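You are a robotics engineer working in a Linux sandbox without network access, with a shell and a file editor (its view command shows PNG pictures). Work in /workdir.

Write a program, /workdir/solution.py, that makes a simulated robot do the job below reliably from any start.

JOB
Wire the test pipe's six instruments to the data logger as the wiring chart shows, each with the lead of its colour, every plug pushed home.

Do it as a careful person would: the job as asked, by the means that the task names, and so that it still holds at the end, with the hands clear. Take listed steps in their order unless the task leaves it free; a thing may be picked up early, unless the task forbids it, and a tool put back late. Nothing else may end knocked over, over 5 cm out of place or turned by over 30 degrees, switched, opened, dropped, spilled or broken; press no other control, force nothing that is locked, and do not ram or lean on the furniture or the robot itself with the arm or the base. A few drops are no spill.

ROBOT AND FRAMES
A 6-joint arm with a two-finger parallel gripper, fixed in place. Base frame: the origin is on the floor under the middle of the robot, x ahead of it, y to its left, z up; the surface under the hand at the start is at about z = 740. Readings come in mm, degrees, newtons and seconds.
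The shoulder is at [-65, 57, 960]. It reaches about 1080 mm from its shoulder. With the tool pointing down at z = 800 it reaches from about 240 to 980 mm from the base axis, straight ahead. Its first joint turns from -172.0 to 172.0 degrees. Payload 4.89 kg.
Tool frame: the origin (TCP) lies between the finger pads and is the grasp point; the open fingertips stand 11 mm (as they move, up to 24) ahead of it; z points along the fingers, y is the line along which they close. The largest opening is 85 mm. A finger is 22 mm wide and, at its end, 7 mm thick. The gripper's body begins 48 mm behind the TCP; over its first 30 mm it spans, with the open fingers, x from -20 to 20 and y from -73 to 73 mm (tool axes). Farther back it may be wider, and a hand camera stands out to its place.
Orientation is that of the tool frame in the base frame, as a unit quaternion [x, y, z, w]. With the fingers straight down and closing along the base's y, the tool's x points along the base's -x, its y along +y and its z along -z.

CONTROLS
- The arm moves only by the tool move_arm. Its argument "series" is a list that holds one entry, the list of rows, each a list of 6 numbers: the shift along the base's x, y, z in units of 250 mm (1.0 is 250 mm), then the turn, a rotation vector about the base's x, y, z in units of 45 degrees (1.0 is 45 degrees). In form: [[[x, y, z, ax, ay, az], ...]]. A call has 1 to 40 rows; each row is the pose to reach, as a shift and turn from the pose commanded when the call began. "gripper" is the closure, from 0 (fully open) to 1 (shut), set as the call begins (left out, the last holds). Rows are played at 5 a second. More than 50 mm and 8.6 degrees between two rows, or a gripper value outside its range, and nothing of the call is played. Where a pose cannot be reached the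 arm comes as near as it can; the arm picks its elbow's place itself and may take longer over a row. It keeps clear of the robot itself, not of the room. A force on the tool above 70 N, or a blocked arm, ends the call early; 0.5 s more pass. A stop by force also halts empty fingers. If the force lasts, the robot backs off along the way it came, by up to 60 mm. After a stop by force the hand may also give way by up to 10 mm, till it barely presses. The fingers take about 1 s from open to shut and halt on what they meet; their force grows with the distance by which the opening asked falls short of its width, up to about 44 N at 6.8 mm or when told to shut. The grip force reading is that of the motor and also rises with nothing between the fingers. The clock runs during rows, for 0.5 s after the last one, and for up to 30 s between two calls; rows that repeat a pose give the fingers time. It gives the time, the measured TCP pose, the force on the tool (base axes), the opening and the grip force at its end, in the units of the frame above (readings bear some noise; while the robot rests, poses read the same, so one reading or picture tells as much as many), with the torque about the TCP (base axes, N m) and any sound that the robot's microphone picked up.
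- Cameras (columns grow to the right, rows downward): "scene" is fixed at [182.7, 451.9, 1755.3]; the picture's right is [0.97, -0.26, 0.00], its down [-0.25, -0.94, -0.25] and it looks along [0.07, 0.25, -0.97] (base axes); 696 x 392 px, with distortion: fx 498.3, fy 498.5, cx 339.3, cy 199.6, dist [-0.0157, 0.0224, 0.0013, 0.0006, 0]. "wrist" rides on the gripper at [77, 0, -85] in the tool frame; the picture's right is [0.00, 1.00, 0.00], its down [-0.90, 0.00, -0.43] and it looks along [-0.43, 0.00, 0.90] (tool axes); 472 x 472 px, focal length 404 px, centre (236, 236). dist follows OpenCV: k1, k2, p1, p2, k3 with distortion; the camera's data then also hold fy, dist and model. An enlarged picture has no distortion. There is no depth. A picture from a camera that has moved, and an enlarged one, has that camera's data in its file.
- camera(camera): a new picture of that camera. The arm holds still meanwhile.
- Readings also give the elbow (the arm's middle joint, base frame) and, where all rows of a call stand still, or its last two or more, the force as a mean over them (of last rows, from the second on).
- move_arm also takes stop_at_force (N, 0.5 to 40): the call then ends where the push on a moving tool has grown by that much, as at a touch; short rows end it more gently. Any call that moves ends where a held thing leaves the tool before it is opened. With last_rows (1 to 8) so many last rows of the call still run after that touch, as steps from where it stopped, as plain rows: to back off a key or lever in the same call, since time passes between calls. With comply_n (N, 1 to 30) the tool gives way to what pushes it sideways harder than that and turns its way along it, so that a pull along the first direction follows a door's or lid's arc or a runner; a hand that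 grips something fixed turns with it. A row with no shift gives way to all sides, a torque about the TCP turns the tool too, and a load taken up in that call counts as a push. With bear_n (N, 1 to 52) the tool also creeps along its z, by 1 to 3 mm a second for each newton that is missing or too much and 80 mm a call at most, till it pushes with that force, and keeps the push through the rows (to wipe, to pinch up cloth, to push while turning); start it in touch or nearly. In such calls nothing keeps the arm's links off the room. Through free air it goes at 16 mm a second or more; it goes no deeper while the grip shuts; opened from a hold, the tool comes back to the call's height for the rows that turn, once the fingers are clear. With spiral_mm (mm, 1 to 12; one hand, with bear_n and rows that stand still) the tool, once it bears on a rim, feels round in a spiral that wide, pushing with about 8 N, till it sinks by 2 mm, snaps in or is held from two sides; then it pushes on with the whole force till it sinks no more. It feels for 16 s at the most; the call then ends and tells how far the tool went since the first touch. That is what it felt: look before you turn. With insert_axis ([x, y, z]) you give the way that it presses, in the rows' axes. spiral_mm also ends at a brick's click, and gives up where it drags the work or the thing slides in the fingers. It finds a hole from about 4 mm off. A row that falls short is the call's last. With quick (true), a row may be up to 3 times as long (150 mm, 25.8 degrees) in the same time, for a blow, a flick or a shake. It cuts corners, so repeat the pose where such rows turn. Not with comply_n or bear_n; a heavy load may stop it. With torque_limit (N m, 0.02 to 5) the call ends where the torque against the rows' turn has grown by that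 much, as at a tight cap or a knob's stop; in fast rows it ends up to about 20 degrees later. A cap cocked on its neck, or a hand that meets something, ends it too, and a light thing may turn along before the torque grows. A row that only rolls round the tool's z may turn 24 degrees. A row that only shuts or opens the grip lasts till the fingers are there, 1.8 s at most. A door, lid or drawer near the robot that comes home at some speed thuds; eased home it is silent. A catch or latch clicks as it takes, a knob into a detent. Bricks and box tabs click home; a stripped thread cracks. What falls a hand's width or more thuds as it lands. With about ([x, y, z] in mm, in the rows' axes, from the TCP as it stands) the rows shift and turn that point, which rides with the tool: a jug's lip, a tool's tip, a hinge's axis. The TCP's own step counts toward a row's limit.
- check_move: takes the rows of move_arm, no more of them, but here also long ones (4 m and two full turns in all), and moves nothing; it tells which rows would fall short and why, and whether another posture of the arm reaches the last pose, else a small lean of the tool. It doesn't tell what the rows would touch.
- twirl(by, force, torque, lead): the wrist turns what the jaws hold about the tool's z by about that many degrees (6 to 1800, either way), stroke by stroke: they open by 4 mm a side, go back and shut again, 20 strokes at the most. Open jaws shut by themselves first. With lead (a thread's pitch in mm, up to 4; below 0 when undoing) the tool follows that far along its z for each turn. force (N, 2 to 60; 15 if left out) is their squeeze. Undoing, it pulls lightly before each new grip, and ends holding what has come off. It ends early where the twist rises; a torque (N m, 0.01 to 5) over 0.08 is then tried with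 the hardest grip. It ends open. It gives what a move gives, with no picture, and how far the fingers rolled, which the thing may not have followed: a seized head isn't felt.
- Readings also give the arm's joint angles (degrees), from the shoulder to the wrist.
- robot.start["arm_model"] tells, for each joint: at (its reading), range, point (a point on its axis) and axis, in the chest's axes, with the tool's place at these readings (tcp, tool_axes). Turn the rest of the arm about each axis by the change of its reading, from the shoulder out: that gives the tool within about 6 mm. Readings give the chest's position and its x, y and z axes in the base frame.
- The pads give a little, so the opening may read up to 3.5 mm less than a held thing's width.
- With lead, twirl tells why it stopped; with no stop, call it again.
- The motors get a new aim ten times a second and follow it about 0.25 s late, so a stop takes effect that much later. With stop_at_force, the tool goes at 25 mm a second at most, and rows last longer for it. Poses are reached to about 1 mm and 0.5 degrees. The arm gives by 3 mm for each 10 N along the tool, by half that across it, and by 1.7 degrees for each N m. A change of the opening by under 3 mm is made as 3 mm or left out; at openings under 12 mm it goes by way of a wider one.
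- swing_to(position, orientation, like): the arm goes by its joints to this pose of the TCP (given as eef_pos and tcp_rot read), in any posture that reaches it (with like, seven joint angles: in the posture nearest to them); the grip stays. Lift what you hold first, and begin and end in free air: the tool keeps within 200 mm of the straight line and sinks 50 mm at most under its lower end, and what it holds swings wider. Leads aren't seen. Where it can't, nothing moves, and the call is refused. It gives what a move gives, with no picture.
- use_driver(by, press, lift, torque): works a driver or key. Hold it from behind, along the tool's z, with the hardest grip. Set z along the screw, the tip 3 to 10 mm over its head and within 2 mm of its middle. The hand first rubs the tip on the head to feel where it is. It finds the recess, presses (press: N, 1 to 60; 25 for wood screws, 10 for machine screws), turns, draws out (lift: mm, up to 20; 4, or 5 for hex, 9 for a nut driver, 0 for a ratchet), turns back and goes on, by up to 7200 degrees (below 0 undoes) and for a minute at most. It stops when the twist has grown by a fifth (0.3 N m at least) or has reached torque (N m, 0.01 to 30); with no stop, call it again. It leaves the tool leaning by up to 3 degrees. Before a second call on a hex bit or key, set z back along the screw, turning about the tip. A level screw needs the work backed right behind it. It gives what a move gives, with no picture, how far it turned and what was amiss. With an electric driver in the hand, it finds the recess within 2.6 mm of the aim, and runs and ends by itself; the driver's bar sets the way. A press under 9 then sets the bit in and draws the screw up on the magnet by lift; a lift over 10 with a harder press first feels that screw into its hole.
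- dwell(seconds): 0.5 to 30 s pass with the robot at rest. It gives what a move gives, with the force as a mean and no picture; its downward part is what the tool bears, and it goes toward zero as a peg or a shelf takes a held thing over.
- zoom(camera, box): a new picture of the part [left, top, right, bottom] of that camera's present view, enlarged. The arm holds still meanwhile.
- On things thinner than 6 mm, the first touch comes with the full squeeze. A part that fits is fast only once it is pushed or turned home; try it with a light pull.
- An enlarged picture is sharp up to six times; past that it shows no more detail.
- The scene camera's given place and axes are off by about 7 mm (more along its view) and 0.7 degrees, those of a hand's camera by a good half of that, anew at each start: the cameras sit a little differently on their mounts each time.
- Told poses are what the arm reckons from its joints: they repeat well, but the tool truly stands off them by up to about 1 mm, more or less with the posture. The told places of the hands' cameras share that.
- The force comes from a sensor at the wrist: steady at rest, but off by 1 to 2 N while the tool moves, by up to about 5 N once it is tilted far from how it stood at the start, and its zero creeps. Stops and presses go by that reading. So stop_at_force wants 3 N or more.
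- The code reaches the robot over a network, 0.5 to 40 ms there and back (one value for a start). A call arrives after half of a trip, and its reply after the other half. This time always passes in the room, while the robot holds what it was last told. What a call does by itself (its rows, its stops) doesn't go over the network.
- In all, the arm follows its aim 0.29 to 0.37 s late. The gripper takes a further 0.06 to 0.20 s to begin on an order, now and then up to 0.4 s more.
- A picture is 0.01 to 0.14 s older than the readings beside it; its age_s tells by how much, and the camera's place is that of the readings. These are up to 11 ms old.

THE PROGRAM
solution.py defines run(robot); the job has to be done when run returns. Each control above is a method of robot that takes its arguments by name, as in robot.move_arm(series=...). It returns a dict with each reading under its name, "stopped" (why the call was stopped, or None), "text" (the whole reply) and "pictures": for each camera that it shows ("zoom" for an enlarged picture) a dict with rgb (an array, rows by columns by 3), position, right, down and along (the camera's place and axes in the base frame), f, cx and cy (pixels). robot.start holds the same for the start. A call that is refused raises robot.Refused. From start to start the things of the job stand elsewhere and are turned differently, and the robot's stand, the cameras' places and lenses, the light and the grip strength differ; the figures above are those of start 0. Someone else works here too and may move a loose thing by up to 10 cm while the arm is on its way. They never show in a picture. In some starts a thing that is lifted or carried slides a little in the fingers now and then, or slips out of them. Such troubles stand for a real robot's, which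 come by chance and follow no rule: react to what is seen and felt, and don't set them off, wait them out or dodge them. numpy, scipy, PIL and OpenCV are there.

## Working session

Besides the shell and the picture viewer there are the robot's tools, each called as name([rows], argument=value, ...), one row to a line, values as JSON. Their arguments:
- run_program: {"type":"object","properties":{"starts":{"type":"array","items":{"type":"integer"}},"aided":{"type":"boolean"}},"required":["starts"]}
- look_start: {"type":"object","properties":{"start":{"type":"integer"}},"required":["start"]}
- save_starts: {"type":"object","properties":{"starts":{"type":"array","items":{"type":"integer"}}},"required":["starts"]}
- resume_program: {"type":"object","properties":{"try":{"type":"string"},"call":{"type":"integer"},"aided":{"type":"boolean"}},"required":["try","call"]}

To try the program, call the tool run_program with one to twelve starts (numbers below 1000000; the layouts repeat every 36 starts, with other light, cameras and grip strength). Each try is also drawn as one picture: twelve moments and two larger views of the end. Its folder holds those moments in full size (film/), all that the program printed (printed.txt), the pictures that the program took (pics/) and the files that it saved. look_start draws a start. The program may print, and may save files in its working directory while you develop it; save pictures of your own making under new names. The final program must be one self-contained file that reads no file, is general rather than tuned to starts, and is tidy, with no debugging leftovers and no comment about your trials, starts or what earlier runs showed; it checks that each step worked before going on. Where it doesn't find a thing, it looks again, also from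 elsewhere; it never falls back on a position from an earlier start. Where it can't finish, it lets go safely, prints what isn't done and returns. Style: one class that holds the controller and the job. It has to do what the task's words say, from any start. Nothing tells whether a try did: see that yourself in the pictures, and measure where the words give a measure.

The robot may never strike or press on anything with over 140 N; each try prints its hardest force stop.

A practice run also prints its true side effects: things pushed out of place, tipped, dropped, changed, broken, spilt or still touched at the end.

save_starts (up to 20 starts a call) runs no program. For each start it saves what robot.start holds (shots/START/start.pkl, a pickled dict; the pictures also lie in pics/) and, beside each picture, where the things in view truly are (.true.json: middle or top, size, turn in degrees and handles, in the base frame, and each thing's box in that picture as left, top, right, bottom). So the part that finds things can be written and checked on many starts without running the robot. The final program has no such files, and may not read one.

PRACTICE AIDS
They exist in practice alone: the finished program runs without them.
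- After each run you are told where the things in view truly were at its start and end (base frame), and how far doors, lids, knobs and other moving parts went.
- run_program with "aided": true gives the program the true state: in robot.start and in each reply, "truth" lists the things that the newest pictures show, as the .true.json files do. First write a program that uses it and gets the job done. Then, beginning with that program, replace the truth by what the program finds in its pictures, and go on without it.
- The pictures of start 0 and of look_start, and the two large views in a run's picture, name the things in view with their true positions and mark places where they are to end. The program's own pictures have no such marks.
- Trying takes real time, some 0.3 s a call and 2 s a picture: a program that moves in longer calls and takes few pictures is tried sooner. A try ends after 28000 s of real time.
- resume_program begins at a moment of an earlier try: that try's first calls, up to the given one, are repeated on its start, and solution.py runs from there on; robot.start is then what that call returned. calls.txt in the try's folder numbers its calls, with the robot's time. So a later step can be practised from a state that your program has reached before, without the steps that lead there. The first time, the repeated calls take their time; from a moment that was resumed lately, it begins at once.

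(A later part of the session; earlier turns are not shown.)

View /workdir/tmp/a.png

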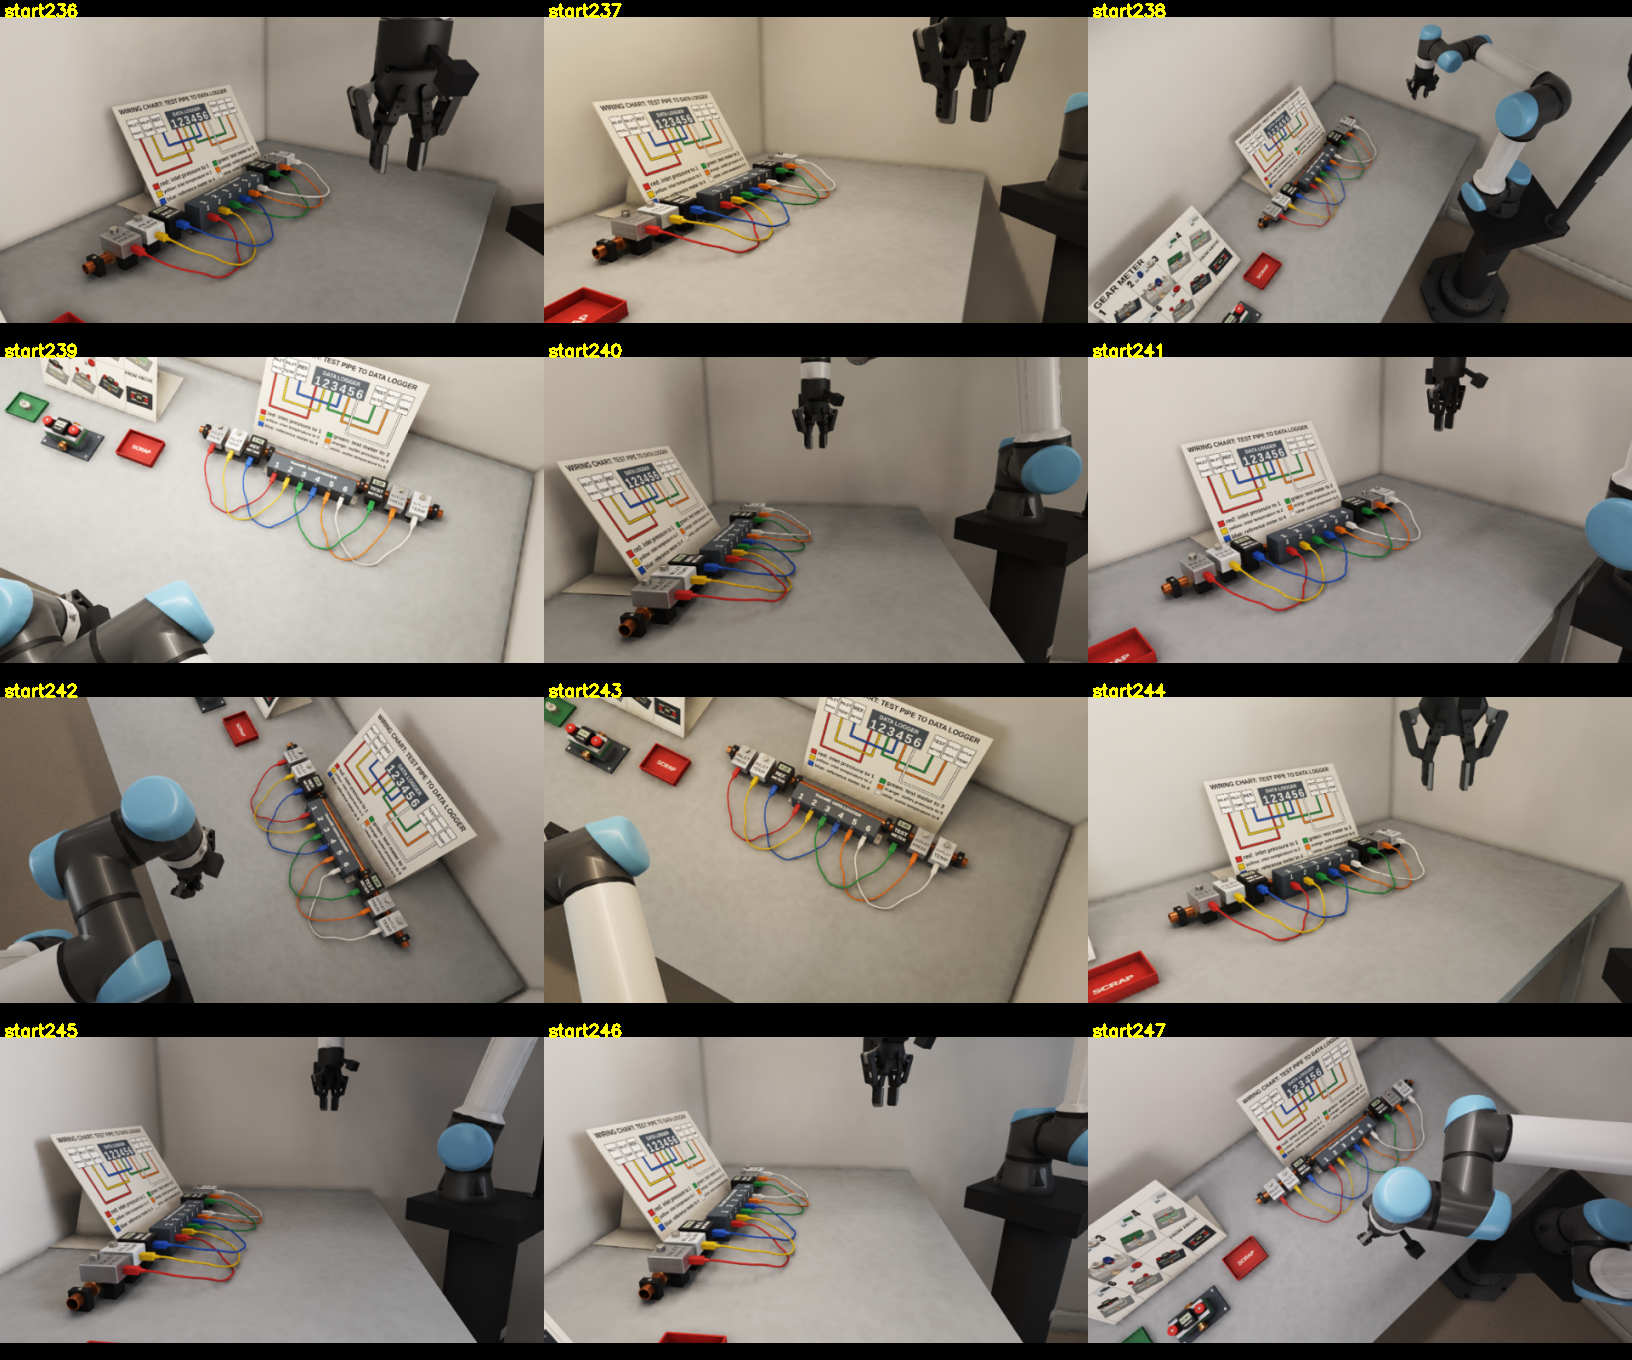

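run_program(starts=[212,213,214,215,216,217,218,219,220,221,222,223])

```text
start 212: the program ran to its end; ended at 1020 s after 637 calls; force stops 0; side effects: none; picture: runs/048_start212/film.png
truly, at the start (base frame, mm): red lead middle [95.0, 732.0, 743.0]; red plug middle [118.0, 841.0, 746.0], turned -28.0 degrees; red plug middle [174.0, 810.0, 746.0], turned -28.0 degrees; yellow lead middle [308.0, 609.0, 743.0]; yellow plug middle [371.0, 703.0, 746.0], turned -51.0 degrees; yellow plug middle [412.0, 653.0, 746.0], turned -51.0 degrees; blue lead middle [230.0, 728.0, 743.0]; blue plug middle [300.0, 816.0, 746.0], turned -55.0 degrees; blue plug middle [336.0, 764.0, 746.0], turned -55.0 degrees; green lead middle [449.0, 299.0, 743.0]; green plug middle [523.0, 383.0, 746.0], turned -58.0 degrees; green plug middle [557.0, 329.0, 746.0], turned -58.0 degrees; orange lead middle [366.0, 518.0, 743.0]; orange plug middle [443.0, 599.0, 746.0], turned -60.0 degrees; orange plug middle [474.0, 543.0, 746.0], turned -60.0 degrees; white lead middle [443.0, 446.0, 743.0]
truly, at the end (base frame, mm): red lead middle [259.0, 774.0, 763.0]; red plug middle [262.0, 913.0, 790.0], turned -45.0 degrees; red plug middle [393.0, 761.0, 776.0], turned -45.0 degrees; yellow lead middle [292.0, 737.0, 762.0]; yellow plug middle [306.0, 872.0, 789.0], turned -45.0 degrees; yellow plug middle [423.0, 734.0, 776.0], turned -45.0 degrees; blue lead middle [344.0, 689.0, 765.0]; blue plug middle [348.0, 829.0, 789.0], turned -45.0 degrees; blue plug middle [479.0, 677.0, 776.0], turned -45.0 degrees; green lead middle [463.0, 571.0, 762.0]; green plug middle [451.0, 705.0, 776.0], turned -45.0 degrees; green plug middle [603.0, 574.0, 789.0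], turned -45.0 degrees; orange lead middle [511.0, 518.0, 764.0]; orange plug middle [506.0, 647.0, 776.0], turned -45.0 degrees; orange plug middle [644.0, 531.0, 789.0], turned -45.0 degrees; white lead middle [547.0, 486.0, 764.0]
setback: the green plug sits badly in the fingers
all six instruments are wired

start 213: the program ran to its end; ended at 993 s after 625 calls; force stops 0; side effects: none; picture: runs/048_start213/film.png
truly, at the start (base frame, mm): red lead middle [558.0, 490.0, 744.0]; red plug middle [633.0, 571.0, 746.0], turned -57.0 degrees; red plug middle [667.0, 518.0, 746.0], turned -61.0 degrees; yellow lead middle [550.0, 262.0, 743.0]; yellow plug middle [662.0, 282.0, 746.0], turned -96.0 degrees; yellow plug middle [655.0, 218.0, 746.0], turned -96.0 degrees; blue lead middle [597.0, 415.0, 743.0]; blue plug middle [709.0, 421.0, 746.0], turned -101.0 degrees; blue plug middle [695.0, 359.0, 746.0], turned -105.0 degrees; green lead middle [503.0, -113.0, 743.0]; green plug middle [610.0, -76.0, 746.0], turned -88.0 degrees; green plug middle [612.0, -140.0, 746.0], turned -88.0 degrees; orange lead middle [570.0, 165.0, 743.0]; orange plug middle [681.0, 165.0, 746.0], turned -107.0 degrees; orange plug middle [663.0, 104.0, 746.0], turned -107.0 degrees; white lead middle [529.0, -19.0, 743.0]
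truly, at the end (base frame, mm): red lead middle [629.0, 413.0, 767.0]; red plug middle [731.0, 510.0, 789.0], turned -90.0 degrees; red plug middle [716.0, 310.0, 776.0], turned -90.0 degrees; yellow lead middle [628.0, 364.0, 762.0]; yellow plug middle [733.0, 450.0, 789.0], turned -90.0 degrees; yellow plug middle [718.0, 270.0, 776.0], turned -91.0 degrees; blue lead middle [630.0, 294.0, 765.0]; blue plug middle [733.0, 390.0, 789.0], turned -90.0 degrees; blue plug middle [718.0, 190.0, 776.0], turned -90.0 degrees; green lead middle [631.0, 127.0, 763.0]; green plug middle [718.0, 230.0, 776.0], turned -90.0 degrees; green plug middle [732.0, 30.0, 789.0], turned -90.0 degrees; orange lead middle [628.0, 56.0, 763.0]; orange plug middle [716.0, 150.0, 776.0], turned -90.0 degrees; orange plug middle [731.0, -30.0, 789.0], turned -90.0 degrees; white lead middle [629.0, 7.0, 767.0]
all six instruments are wired

start 214: the program ran to its end; ended at 1086 s after 668 calls; force stops 0; side effects: none; picture: runs/048_start214/film.png
truly, at the start (base frame, mm): red lead middle [567.0, 382.0, 743.0]; red plug middle [641.0, 467.0, 746.0], turned -58.0 degrees; red plug middle [672.0, 410.0, 746.0], turned -56.0 degrees; yellow lead middle [560.0, 107.0, 743.0]; yellow plug middle [637.0, 185.0, 746.0], turned -55.0 degrees; yellow plug middle [673.0, 132.0, 746.0], turned -55.0 degrees; blue lead middle [498.0, 300.0, 743.0]; blue plug middle [617.0, 287.0, 746.0], turned -110.0 degrees; blue plug middle [580.0, 243.0, 746.0], turned -101.0 degrees; green lead middle [575.0, -257.0, 743.0]; green plug middle [680.0, -216.0, 746.0], turned -85.0 degrees; green plug middle [686.0, -279.0, 746.0], turned -85.0 degrees; orange lead middle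 [523.0, 20.0, 743.0]; orange plug middle [618.0, 83.0, 746.0], turned -71.0 degrees; orange plug middle [630.0, 25.0, 746.0], turned -69.0 degrees; white lead middle [550.0, 12.0, 747.0]
truly, at the end (base frame, mm): red lead middle [631.0, 314.0, 764.0]; red plug middle [730.0, 410.0, 790.0], turned -90.0 degrees; red plug middle [716.0, 210.0, 776.0], turned -90.0 degrees; yellow lead middle [628.0, 269.0, 763.0]; yellow plug middle [733.0, 350.0, 789.0], turned -90.0 degrees; yellow plug middle [718.0, 170.0, 776.0], turned -90.0 degrees; blue lead middle [630.0, 194.0, 765.0]; blue plug middle [732.0, 291.0, 789.0], turned -90.0 degrees; blue plug middle [717.0, 91.0, 776.0], turned -90.0 degrees; green lead middle [633.0, 33.0, 763.0]; green plug middle [717.0, 130.0, 776.0], turned -90.0 degrees; green plug middle [733.0, -70.0, 789.0], turned -90.0 degrees; orange lead middle [628.0, -45.0, 762.0]; orange plug middle [716.0, 50.0, 776.0], turned -90.0 degrees; orange plug middle [731.0, -130.0, 789.0], turned -90.0 degrees; white lead middle [641.0, -92.0, 778.0]
all six instruments are wired

start 215: the program ran to its end; ended at 1419 s after 958 calls; force stops 0; side effects: none; picture: runs/048_start215/film.png
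truly, at the start (base frame, mm): red lead middle [593.0, 525.0, 743.0]; red plug middle [700.0, 495.0, 746.0], turned -123.0 degrees; red plug middle [666.0, 441.0, 746.0], turned -123.0 degrees; yellow lead middle [557.0, 235.0, 746.0]; yellow plug middle [632.0, 305.0, 746.0], turned -72.0 degrees; yellow plug middle [679.0, 251.0, 747.0], turned -72.0 degrees; blue lead middle [453.0, 386.0, 743.0]; blue plug middle [566.0, 392.0, 746.0], turned -104.0 degrees; blue plug middle [551.0, 330.0, 746.0], turned -104.0 degrees; green lead middle [565.0, -106.0, 743.0]; green plug middle [678.0, -113.0, 746.0], turned -110.0 degrees; green plug middle [656.0, -173.0, 746.0], turned -110.0 degrees; orange lead middle [552.0, 207.0, 743.0]; orange plug middle [669.0, 172.0, 746.0], turned -116.0 degrees; orange plug middle [615.0, 136.0, 746.0], turned -111.0 degrees; white lead middle [519.0, 37.0, 743.0]
truly, at the end (base frame, mm): red lead middle [631.0, 414.0, 762.0]; red plug middle [731.0, 510.0, 789.0], turned -89.0 degrees; red plug middle [716.0, 310.0, 776.0], turned -90.0 degrees; yellow lead middle [641.0, 365.0, 771.0]; yellow plug middle [718.0, 270.0, 776.0], turned -91.0 degrees; yellow plug middle [733.0, 450.0, 789.0], turned -89.0 degrees; blue lead middle [631.0, 296.0, 766.0]; blue plug middle [733.0, 390.0, 789.0], turned -90.0 degrees; blue plug middle [718.0, 190.0, 776.0], turned -90.0 degrees; green lead middle [630.0, 127.0, 763.0]; green plug middle [717.0, 230.0, 776.0], turned -90.0 degrees; green plug middle [732.0, 30.0, 788.0], turned -90.0 degrees; orange lead middle [628.0, 56.0, 763.0]; orange plug middle [716.0, 150.0, 776.0], turned -90.0 degrees; orange plug middle [731.0, -30.0, 789.0], turned -90.0 degrees; white lead middle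 [630.0, 7.0, 766.0]
setback: the yellow plug does not go into port 2
setback: the yellow plug is not held squarely
setback: the yellow plug is not held squarely
setback: reference meter has lost its plug
all six instruments are wired

start 216: the program ran to its end; ended at 992 s after 617 calls; force stops 0; side effects: none; picture: runs/048_start216/film.png
truly, at the start (base frame, mm): red lead middle [7.0, 696.0, 743.0]; red plug middle [61.0, 793.0, 746.0], turned -46.0 degrees; red plug middle [105.0, 747.0, 746.0], turned -46.0 degrees; yellow lead middle [229.0, 610.0, 743.0]; yellow plug middle [291.0, 704.0, 746.0], turned -50.0 degrees; yellow plug middle [332.0, 655.0, 746.0], turned -50.0 degrees; blue lead middle [111.0, 697.0, 743.0]; blue plug middle [199.0, 774.0, 746.0], turned -76.0 degrees; blue plug middle [214.0, 712.0, 746.0], turned -76.0 degrees; green lead middle [406.0, 358.0, 743.0]; green plug middle [491.0, 431.0, 746.0], turned -66.0 degrees; green plug middle [518.0, 373.0, 746.0], turned -66.0 degrees; orange lead middle [333.0, 526.0, 743.0]; orange plug middle [391.0, 618.0, 746.0], turned -46.0 degrees; orange plug middle [436.0, 572.0, 746.0], turned -46.0 degrees; white lead middle [320.0, 425.0, 743.0]
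truly, at the end (base frame, mm): red lead middle [189.0, 772.0, 767.0]; red plug middle [191.0, 913.0, 789.0], turned -45.0 degrees; red plug middle [322.0, 761.0, 776.0], turned -45.0 degrees; yellow lead middle [222.0, 737.0, 762.0]; yellow plug middle [235.0, 872.0, 789.0], turned -45.0 degrees; yellow plug middle [352.0, 734.0, 776.0], turned -45.0 degrees; blue lead middle [279.0, 685.0, 764.0]; blue plug middle [277.0, 829.0, 789.0], turned -45.0 degrees; blue plug middle [408.0, 677.0, 775.0], turned -45.0 degrees; green lead middle [392.0, 572.0, 761.0]; green plug middle [380.0, 705.0, 776.0], turned -45.0 degrees; green plug middle [532.0, 575.0, 789.0], turned -45.0 degrees; orange lead middle [437.0, 520.0, 764.0]; orange plug middle [435.0, 648.0, 776.0], turned -45.0 degrees; orange plug middle [573.0, 531.0, 789.0], turned -45.0 degrees; white lead middle [476.0, 486.0, 764.0]
all six instruments are wired

start 217: the program ran to its end; ended at 1005 s after 619 calls; force stops 0; side effects: none; picture: runs/048_start217/film.png
truly, at the start (base frame, mm): red lead middle [85.0, 745.0, 743.0]; red plug middle [180.0, 802.0, 746.0], turned -76.0 degrees; red plug middle [196.0, 740.0, 746.0], turned -76.0 degrees; yellow lead middle [302.0, 554.0, 743.0]; yellow plug middle [361.0, 650.0, 746.0], turned -48.0 degrees; yellow plug middle [404.0, 602.0, 746.0], turned -48.0 degrees; blue lead middle [188.0, 658.0, 743.0]; blue plug middle [268.0, 737.0, 746.0], turned -62.0 degrees; blue plug middle [298.0, 681.0, 746.0], turned -62.0 degrees; green lead middle [498.0, 306.0, 743.0]; green plug middle [598.0, 359.0, 746.0], turned -79.0 degrees; green plug middle [610.0, 296.0, 746.0], turned -79.0 degrees; orange lead middle [351.0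, 422.0, 743.0]; orange plug middle [388.0, 526.0, 746.0], turned -36.0 degrees; orange plug middle [440.0, 489.0, 746.0], turned -36.0 degrees; white lead middle [437.0, 388.0, 743.0]
truly, at the end (base frame, mm): red lead middle [259.0, 702.0, 767.0]; red plug middle [262.0, 842.0, 789.0], turned -45.0 degrees; red plug middle [393.0, 690.0, 776.0], turned -45.0 degrees; yellow lead middle [292.0, 666.0, 762.0]; yellow plug middle [306.0, 801.0, 789.0], turned -45.0 degrees; yellow plug middle [423.0, 663.0, 776.0], turned -45.0 degrees; blue lead middle [344.0, 619.0, 764.0]; blue plug middle [348.0, 759.0, 789.0], turned -45.0 degrees; blue plug middle [479.0, 606.0, 776.0], turned -45.0 degrees; green lead middle [461.0, 500.0, 766.0]; green plug middle [451.0, 634.0, 776.0], turned -45.0 degrees; green plug middle [603.0, 504.0, 789.0], turned -45.0 degrees; orange lead middle [511.0, 448.0, 762.0]; orange plug middle [506.0, 577.0, 776.0], turned -45.0 degrees; orange plug middle [644.0, 460.0, 789.0], turned -45.0 degrees; white lead middle [547.0, 415.0, 765.0]
all six instruments are wired

start 218: the program ran to its end; ended at 1068 s after 668 calls; force stops 0; side effects: none; picture: runs/048_start218/film.png
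truly, at the start (base frame, mm): red lead middle [128.0, 681.0, 743.0]; red plug middle [196.0, 770.0, 746.0], turned -54.0 degrees; red plug middle [233.0, 718.0, 746.0], turned -54.0 degrees; yellow lead middle [317.0, 596.0, 743.0]; yellow plug middle [372.0, 695.0, 746.0], turned -45.0 degrees; yellow plug middle [417.0, 650.0, 746.0], turned -45.0 degrees; blue lead middle [246.0, 689.0, 744.0]; blue plug middle [298.0, 787.0, 746.0], turned -44.0 degrees; blue plug middle [344.0, 743.0, 746.0], turned -44.0 degrees; green lead middle [645.0, 318.0, 743.0]; green plug middle [645.0, 431.0, 746.0], turned -17.0 degrees; green plug middle [706.0, 413.0, 746.0], turned -17.0 degrees; orange lead middle [398.0, 483.0, 743.0]; orange plug middle [429.0, 590.0, 746.0], turned -33.0 degrees; orange plug middle [483.0, 556.0, 747.0], turned -36.0 degrees; white lead middle [443.0, 476.0, 744.0]
truly, at the end (base frame, mm): red lead middle [260.0, 773.0, 765.0]; red plug middle [262.0, 913.0, 789.0], turned -45.0 degrees; red plug middle [393.0, 761.0, 776.0], turned -45.0 degrees; yellow lead middle [292.0, 736.0, 765.0]; yellow plug middle [306.0, 872.0, 789.0], turned -45.0 degrees; yellow plug middle [423.0, 734.0, 776.0], turned -45.0 degrees; blue lead middle [344.0, 691.0, 761.0]; blue plug middle [348.0, 829.0, 789.0], turned -45.0 degrees; blue plug middle [479.0, 677.0, 776.0], turned -45.0 degrees; green lead middle [462.0, 571.0, 762.0]; green plug middle [451.0, 705.0, 776.0], turned -45.0 degrees; green plug middle [603.0, 574.0, 789.0], turned -45.0 degrees; orange lead middle [511.0, 518.0, 764.0]; orange plug middle [506.0, 647.0, 776.0], turned -45.0 degrees; orange plug middle [644.0, 531.0, 789.0], turned -45.0 degrees; white lead middle [547.0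, 486.0, 763.0]
all six instruments are wired

start 219: the program ran to its end; ended at 978 s after 620 calls; force stops 0; side effects: none; picture: runs/048_start219/film.png
truly, at the start (base frame, mm): red lead middle [59.0, 898.0, 743.0]; red plug middle [146.0, 967.0, 746.0], turned -68.0 degrees; red plug middle [170.0, 907.0, 746.0], turned -68.0 degrees; yellow lead middle [263.0, 639.0, 744.0]; yellow plug middle [324.0, 734.0, 747.0], turned -49.0 degrees; yellow plug middle [367.0, 685.0, 746.0], turned -50.0 degrees; blue lead middle [252.0, 706.0, 743.0]; blue plug middle [247.0, 819.0, 746.0], turned -14.0 degrees; blue plug middle [309.0, 804.0, 746.0], turned -14.0 degrees; green lead middle [430.0, 314.0, 743.0]; green plug middle [475.0, 417.0, 746.0], turned -40.0 degrees; green plug middle [524.0, 376.0, 746.0], turned -40.0 degrees; orange lead middle [359.0, 543.0, 743.0]; orange plug middle [415.0, 638.0, 746.0], turned -48.0 degrees; orange plug middle [459.0, 591.0, 746.0], turned -48.0 degrees; white lead middle [446.0, 486.0, 743.0]
truly, at the end (base frame, mm): red lead middle [224.0, 810.0, 763.0]; red plug middle [227.0, 948.0, 789.0], turned -45.0 degrees; red plug middle [358.0, 796.0, 776.0], turned -45.0 degrees; yellow lead middle [257.0, 772.0, 763.0]; yellow plug middle [271.0, 907.0, 789.0], turned -45.0 degrees; yellow plug middle [387.0, 769.0, 776.0], turned -45.0 degrees; blue lead middle [309.0, 725.0, 764.0]; blue plug middle [313.0, 865.0, 789.0], turned -45.0 degrees; blue plug middle [444.0, 713.0, 776.0], turned -45.0 degrees; green lead middle [427.0, 606.0, 765.0]; green plug middle [415.0, 741.0, 776.0], turned -45.0 degrees; green plug middle [567.0, 610.0, 789.0], turned -45.0 degrees; orange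 lead middle [475.0, 554.0, 763.0]; orange plug middle [471.0, 683.0, 776.0], turned -45.0 degrees; orange plug middle [609.0, 566.0, 789.0], turned -45.0 degrees; white lead middle [512.0, 522.0, 762.0]
all six instruments are wired

start 220: the program ran to its end; ended at 1024 s after 626 calls; force stops 0; side effects: none; picture: runs/048_start220/film.png
truly, at the start (base frame, mm): red lead middle [152.0, 838.0, 743.0]; red plug middle [254.0, 882.0, 746.0], turned -83.0 degrees; red plug middle [262.0, 819.0, 746.0], turned -83.0 degrees; yellow lead middle [294.0, 654.0, 743.0]; yellow plug middle [351.0, 752.0, 746.0], turned -47.0 degrees; yellow plug middle [395.0, 705.0, 746.0], turned -47.0 degrees; blue lead middle [219.0, 643.0, 744.0]; blue plug middle [284.0, 735.0, 746.0], turned -52.0 degrees; blue plug middle [323.0, 684.0, 746.0], turned -52.0 degrees; green lead middle [659.0, 262.0, 743.0]; green plug middle [666.0, 374.0, 746.0], turned -20.0 degrees; green plug middle [726.0, 352.0, 746.0], turned -20.0 degrees; orange lead middle [393.0, 461.0, 743.0]; orange plug middle [417.0, 569.0, 746.0], turned -29.0 degrees; orange plug middle [473.0, 538.0, 746.0], turned -29.0 degrees; white lead middle [530.0, 394.0, 743.0]
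truly, at the end (base frame, mm): red lead middle [295.0, 739.0, 762.0]; red plug middle [298.0, 877.0, 789.0], turned -45.0 degrees; red plug middle [428.0, 725.0, 776.0], turned -45.0 degrees; yellow lead middle [328.0, 701.0, 763.0]; yellow plug middle [342.0, 836.0, 789.0], turned -45.0 degrees; yellow plug middle [458.0, 699.0, 776.0], turned -45.0 degrees; blue lead middle [379.0, 654.0, 764.0]; blue plug middle [383.0, 794.0, 789.0], turned -45.0 degrees; blue plug middle [514.0, 642.0, 776.0], turned -45.0 degrees; green lead middle [498.0, 535.0, 764.0]; green plug middle [486.0, 670.0, 776.0], turned -45.0 degrees; green plug middle [638.0, 539.0, 789.0], turned -45.0 degrees; orange lead middle [546.0, 483.0, 763.0]; orange plug middle [541.0, 612.0, 776.0], turned -45.0 degrees; orange plug middle [679.0, 495.0, 789.0], turned -45.0 degrees; white lead middle [582.0, 450.0, 767.0]
setback: the yellow cord is not where it was seen
all six instruments are wired

start 221: the program ran to its end; ended at 1043 s after 670 calls; force stops 0; side effects: none; picture: runs/048_start221/film.png
truly, at the start (base frame, mm): red lead middle [154.0, 789.0, 743.0]; red plug middle [138.0, 899.0, 746.0], turned -9.0 degrees; red plug middle [201.0, 890.0, 746.0], turned -9.0 degrees; yellow lead middle [232.0, 634.0, 744.0]; yellow plug middle [288.0, 732.0, 746.0], turned -46.0 degrees; yellow plug middle [333.0, 686.0, 746.0], turned -46.0 degrees; blue lead middle [159.0, 596.0, 743.0]; blue plug middle [221.0, 691.0, 746.0], turned -50.0 degrees; blue plug middle [262.0, 642.0, 746.0], turned -50.0 degrees; green lead middle [446.0, 315.0, 744.0]; green plug middle [517.0, 403.0, 747.0], turned -55.0 degrees; green plug middle [553.0, 350.0, 746.0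], turned -55.0 degrees; orange lead middle [342.0, 496.0, 743.0]; orange plug middle [357.0, 606.0, 746.0], turned -24.0 degrees; orange plug middle [415.0, 579.0, 746.0], turned -24.0 degrees; white lead middle [447.0, 410.0, 743.0]
truly, at the end (base frame, mm): red lead middle [188.0, 775.0, 763.0]; red plug middle [191.0, 913.0, 789.0], turned -45.0 degrees; red plug middle [322.0, 761.0, 776.0], turned -45.0 degrees; yellow lead middle [222.0, 736.0, 762.0]; yellow plug middle [235.0, 872.0, 789.0], turned -45.0 degrees; yellow plug middle [352.0, 734.0, 775.0], turned -45.0 degrees; blue lead middle [274.0, 688.0, 765.0]; blue plug middle [277.0, 829.0, 789.0], turned -45.0 degrees; blue plug middle [408.0, 677.0, 776.0], turned -45.0 degrees; green lead middle [390.0, 576.0, 763.0]; green plug middle [380.0, 705.0, 776.0], turned -45.0 degrees; green plug middle [532.0, 574.0, 790.0], turned -45.0 degrees; orange lead middle [440.0, 518.0, 762.0]; orange plug middle [435.0, 647.0, 776.0], turned -45.0 degrees; orange plug middle [573.0, 531.0, 789.0], turned -45.0 degrees; white lead middle [476.0, 485.0, 766.0]
all six instruments are wired

start 222: the program ran to its end; ended at 1047 s after 650 calls; force stops 0; side effects: none; picture: runs/048_start222/film.png
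truly, at the start (base frame, mm): red lead middle [531.0, 629.0, 743.0]; red plug middle [641.0, 647.0, 746.0], turned -97.0 degrees; red plug middle [633.0, 584.0, 746.0], turned -97.0 degrees; yellow lead middle [496.0, 315.0, 745.0]; yellow plug middle [595.0, 386.0, 746.0], turned -69.0 degrees; yellow plug middle [595.0, 328.0, 746.0], turned -57.0 degrees; blue lead middle [538.0, 470.0, 743.0]; blue plug middle [644.0, 509.0, 746.0], turned -86.0 degrees; blue plug middle [648.0, 446.0, 746.0], turned -86.0 degrees; green lead middle [601.0, 1.0, 743.0]; green plug middle [711.0, -21.0, 746.0], turned -118.0 degrees; green plug middle [682.0, -77.0, 746.0], turned -118.0 degrees; orange lead middle [568.0, 249.0, 744.0]; orange plug middle [677.0, 269.0, 746.0], turned -94.0 degrees; orange plug middle [671.0, 206.0, 746.0], turned -97.0 degrees; white lead middle [479.0, 112.0, 743.0]
truly, at the end (base frame, mm): red lead middle [631.0, 515.0, 763.0]; red plug middle [730.0, 610.0, 789.0], turned -90.0 degrees; red plug middle [715.0, 410.0, 776.0], turned -90.0 degrees; yellow lead middle [627.0, 463.0, 763.0]; yellow plug middle [733.0, 550.0, 789.0], turned -90.0 degrees; yellow plug middle [718.0, 370.0, 776.0], turned -90.0 degrees; blue lead middle [630.0, 393.0, 766.0]; blue plug middle [732.0, 490.0, 789.0], turned -90.0 degrees; blue plug middle [717.0, 290.0, 776.0], turned -90.0 degrees; green lead middle [630.0, 227.0, 764.0]; green plug middle [717.0, 330.0, 776.0], turned -90.0 degrees; green plug middle [733.0, 131.0, 789.0], turned -90.0 degrees; orange lead middle [628.0, 156.0, 763.0]; orange plug middle [716.0, 250.0, 776.0], turned -90.0 degrees; orange plug middle [731.0, 70.0, 789.0], turned -90.0 degrees; white lead middle [631.0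, 107.0, 762.0]
all six instruments are wired

start 223: the program ran to its end; ended at 996 s after 631 calls; force stops 0; side effects: none; picture: runs/048_start223/film.png
truly, at the start (base frame, mm): red lead middle [143.0, 729.0, 743.0]; red plug middle [133.0, 840.0, 746.0], turned -12.0 degrees; red plug middle [195.0, 827.0, 746.0], turned -12.0 degrees; yellow lead middle [305.0, 623.0, 743.0]; yellow plug middle [374.0, 713.0, 746.0], turned -54.0 degrees; yellow plug middle [412.0, 662.0, 746.0], turned -54.0 degrees; blue lead middle [201.0, 644.0, 743.0]; blue plug middle [222.0, 755.0, 746.0], turned -28.0 degrees; blue plug middle [279.0, 725.0, 746.0], turned -28.0 degrees; green lead middle [614.0, 334.0, 743.0]; green plug middle [604.0, 447.0, 746.0], turned -11.0 degrees; green plug middle [667.0, 434.0, 746.0], turned -11.0 degrees; orange lead middle [399.0, 514.0, 743.0]; orange plug middle [454.0, 610.0, 746.0], turned -41.0 degrees; orange plug middle [470.0, 586.0, 746.0], turned -28.0 degrees; white lead middle [495.0, 495.0, 743.0]
truly, at the end (base frame, mm): red lead middle [259.0, 774.0, 763.0]; red plug middle [262.0, 913.0, 789.0], turned -45.0 degrees; red plug middle [393.0, 761.0, 776.0], turned -45.0 degrees; yellow lead middle [292.0, 736.0, 763.0]; yellow plug middle [306.0, 872.0, 789.0], turned -45.0 degrees; yellow plug middle [423.0, 734.0, 776.0], turned -45.0 degrees; blue lead middle [344.0, 689.0, 763.0]; blue plug middle [348.0, 829.0, 789.0], turned -45.0 degrees; blue plug middle [479.0, 677.0, 776.0], turned -45.0 degrees; green lead middle [463.0, 571.0, 761.0]; green plug middle [451.0, 705.0, 776.0], turned -45.0 degrees; green plug middle [603.0, 575.0, 789.0], turned -45.0 degrees; orange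 lead middle [510.0, 518.0, 764.0]; orange plug middle [506.0, 647.0, 776.0], turned -45.0 degrees; orange plug middle [644.0, 531.0, 789.0], turned -45.0 degrees; white lead middle [547.0, 486.0, 764.0]
all six instruments are wired
```

View /workdir/runs/048_start215/film.png

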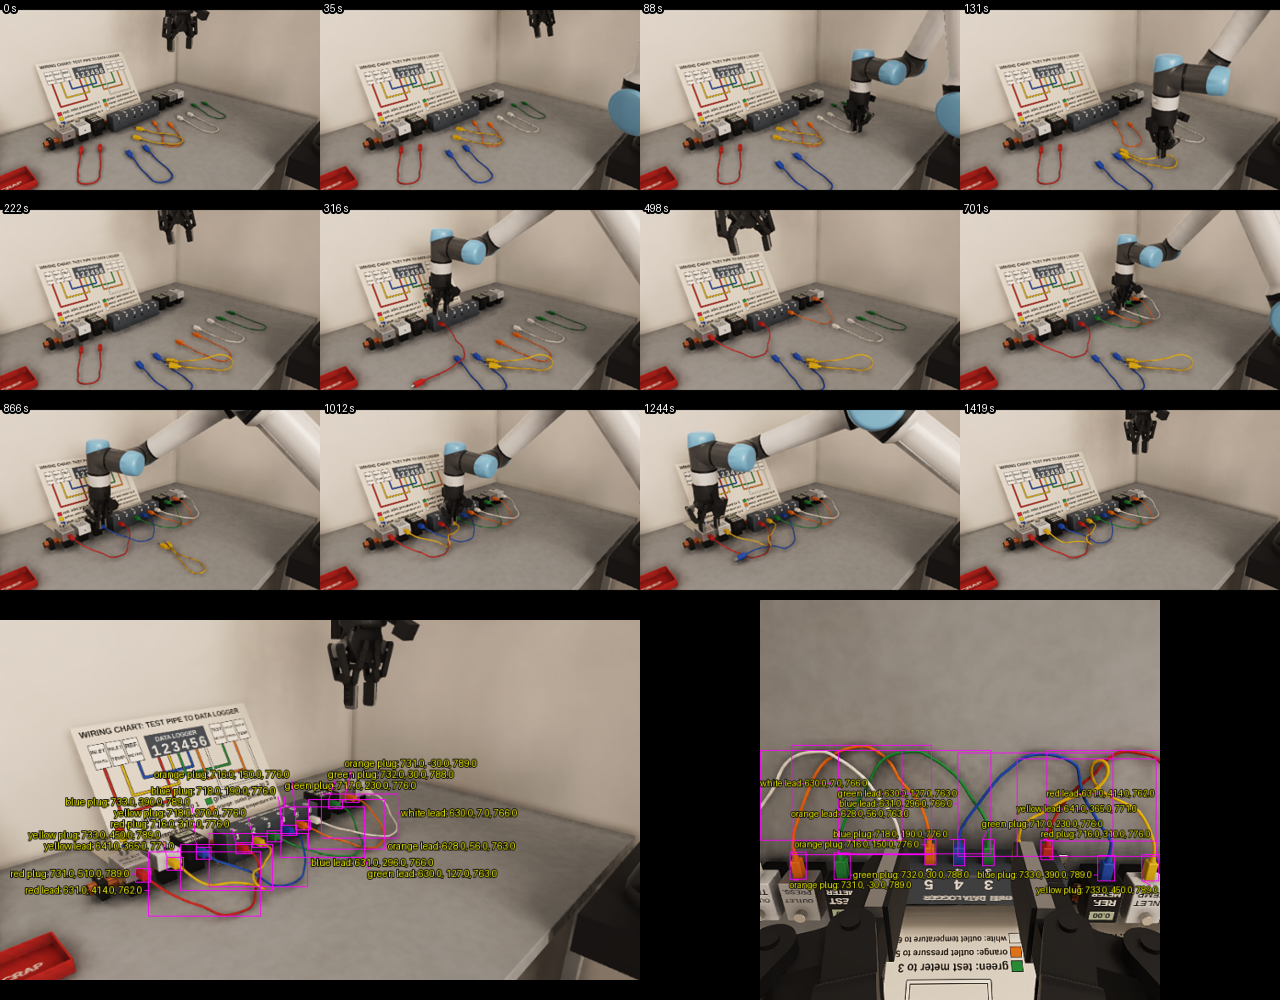

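```bash
cd /workdir && ls runs/048_start214/film | tail -4; ls runs/048_start215/pics | grep -c png; ls runs/048_start215/pics | grep png | tail -42 | tr '\n' ' '; echo; ls runs/048_start214/pics | grep png | tail -14 | tr '\n' ' '
```

```text
08_658s.png
09_813s.png
10_950s.png
11_1086s.png
193
808_wrist.png 812_wrist.png 823_wrist.png 826_wrist.png 830_wrist.png 833_wrist.png 836_wrist.png 842_zoom.png 849_zoom.png 862_wrist.png 866_wrist.png 869_wrist.png 872_wrist.png 875_wrist.png 878_wrist.png 881_wrist.png 884_wrist.png 898_wrist.png 901_wrist.png 904_wrist.png 907_wrist.png 910_wrist.png 914_wrist.png 917_wrist.png 920_wrist.png 923_wrist.png 926_wrist.png 931_wrist.png 945_wrist.png 948_wrist.png 951_wrist.png 955_wrist.png 959_wrist.png 965_zoom.png 978_wrist.png 981_wrist.png 984_wrist.png 987_wrist.png 990_wrist.png 993_wrist.png 996_wrist.png 999_wrist.png 
666_zoom.png 678_wrist.png 682_wrist.png 687_wrist.png 690_wrist.png 693_wrist.png 697_wrist.png 700_wrist.png 703_wrist.png 706_wrist.png 709_wrist.png 712_wrist.png 715_wrist.png 718_wrist.png 
```

```bash
cd /workdir && python - <<'E'
import glob, os, cv2, numpy as np, json
def sheet(run, names, out, cols, size):
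    tiles=[]
    for n in names:
        im=cv2.resize(cv2.imread(n),(size,size),interpolation=cv2.INTER_AREA)
        cv2.putText(im,os.path.basename(n)[:-4],(3,14),0,0.45,(0,255,255),1)
        tiles.append(im)
    while len(tiles)%cols: tiles.append(np.zeros_like(tiles[0]))
    cv2.imwrite(out,np.vstack([np.hstack(tiles[i:i+cols]) for i in range(0,len(tiles),cols)]))
ps=sorted(glob.glob('runs/048_start215/pics/*.png'),key=lambda p:int(os.path.basename(p).split('_')[0]))
ps=[p for p in ps if 'wrist' in p and 690<int(os.path.basename(p).split('_')[0])<880]
print(len(ps))
sheet('215',ps,'tmp/a.png',7,230)
E
awk '$2>1000 && $2<1260 && /camera/ {printf "%s:%s ", $1, $2}' runs/048_start215/calls.txt
```

```text
25
689:1076.7 692:1079.9 696:1083.9 699:1087.9 703:1091.5 716:1116.4 720:1120.5 724:1124.5 727:1128.5 730:1131.1 744:1157.3 747:1160.3 751:1164.3 755:1170.7 765:1188.9 768:1192.0 772:1196.0 775:1200.7 778:1203.2 804:1241.9 807:1245.4 810:1247.9 813:1250.4 816:1252.8 819:1255.1 822:1257.4 825:1259.7 
```

View /workdir/tmp/a.png

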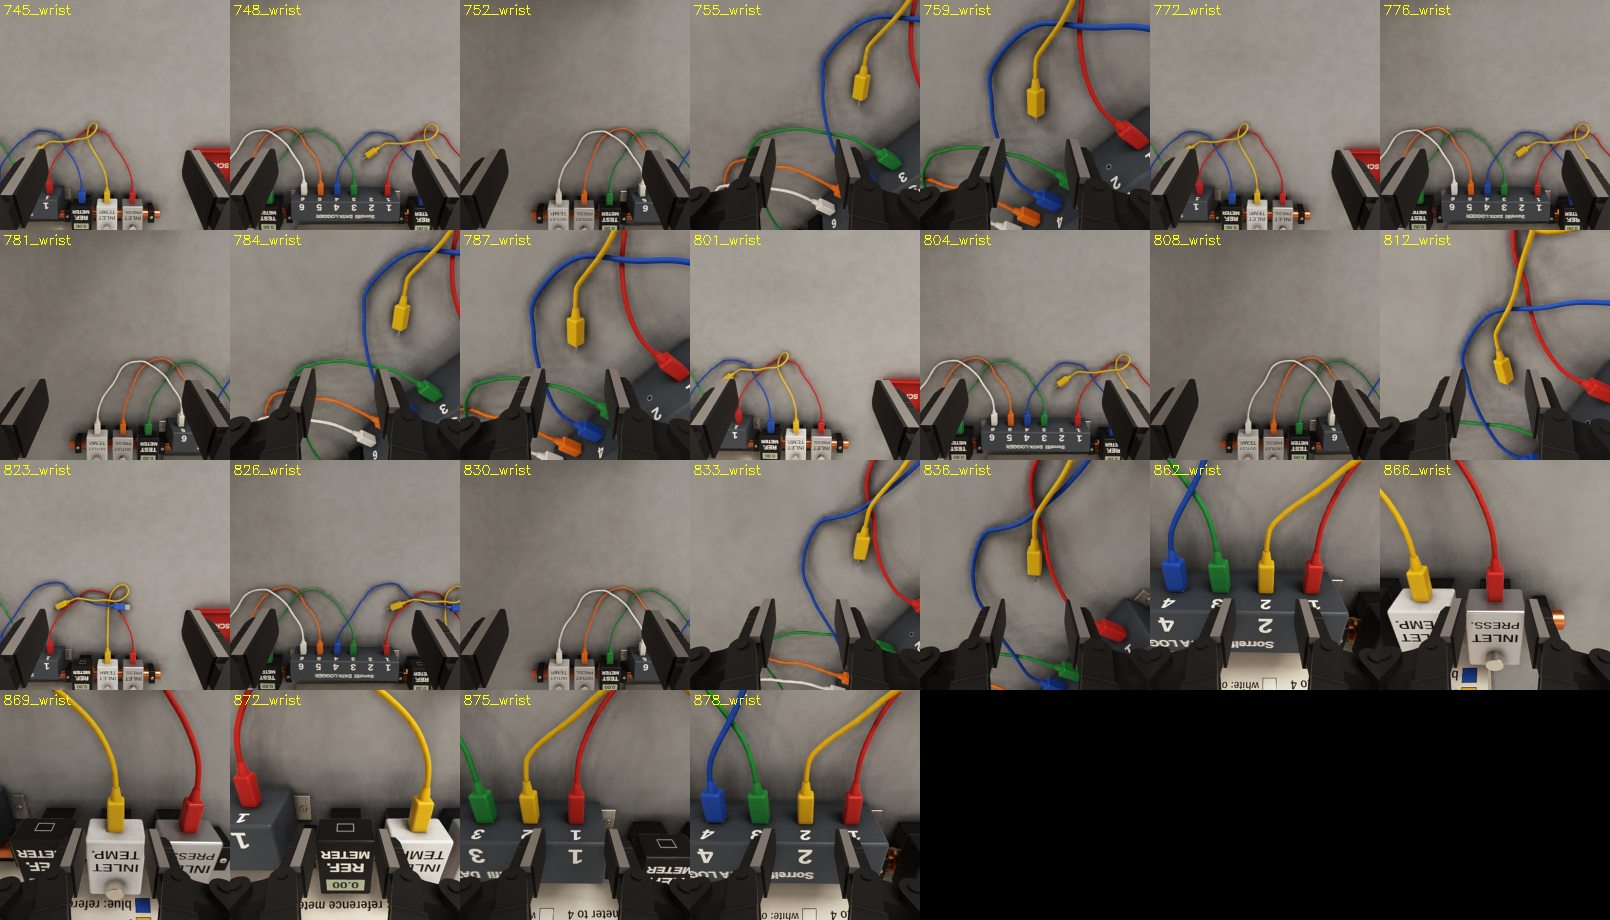

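```bash
cd /workdir && python - <<'E'
import glob, os, cv2, numpy as np
def last(run,k):
    ps=sorted(glob.glob(f'runs/{run}/pics/*wrist.png'),key=lambda p:int(os.path.basename(p).split('_')[0]))
    return ps[-k:]
rows=[]
for run,idx in (('048_start214',(1,4,8,11)),('048_start215',(2,4,8,11))):
    ps=last(run,12); t=[]
    for i in idx:
        im=cv2.resize(cv2.imread(ps[i]),(300,300),interpolation=cv2.INTER_AREA); cv2.putText(im,run[9:]+' '+os.path.basename(ps[i])[:3],(3,14),0,0.5,(0,255,255),1); t.append(im)
    rows.append(np.hstack(t))
t=[]
for r in sorted(glob.glob('runs/048_*')):
    im=cv2.resize(cv2.imread(sorted(glob.glob(r+'/film/*.png'))[-1]),(400,225),interpolation=cv2.INTER_AREA); cv2.putText(im,r[14:],(3,14),0,0.5,(0,255,255),1); t.append(im)
rows+=[np.hstack(t[i:i+3]) for i in range(0,12,3)]
cv2.imwrite('tmp/a.png',np.vstack(rows))
E
```

```text
(no output)
```

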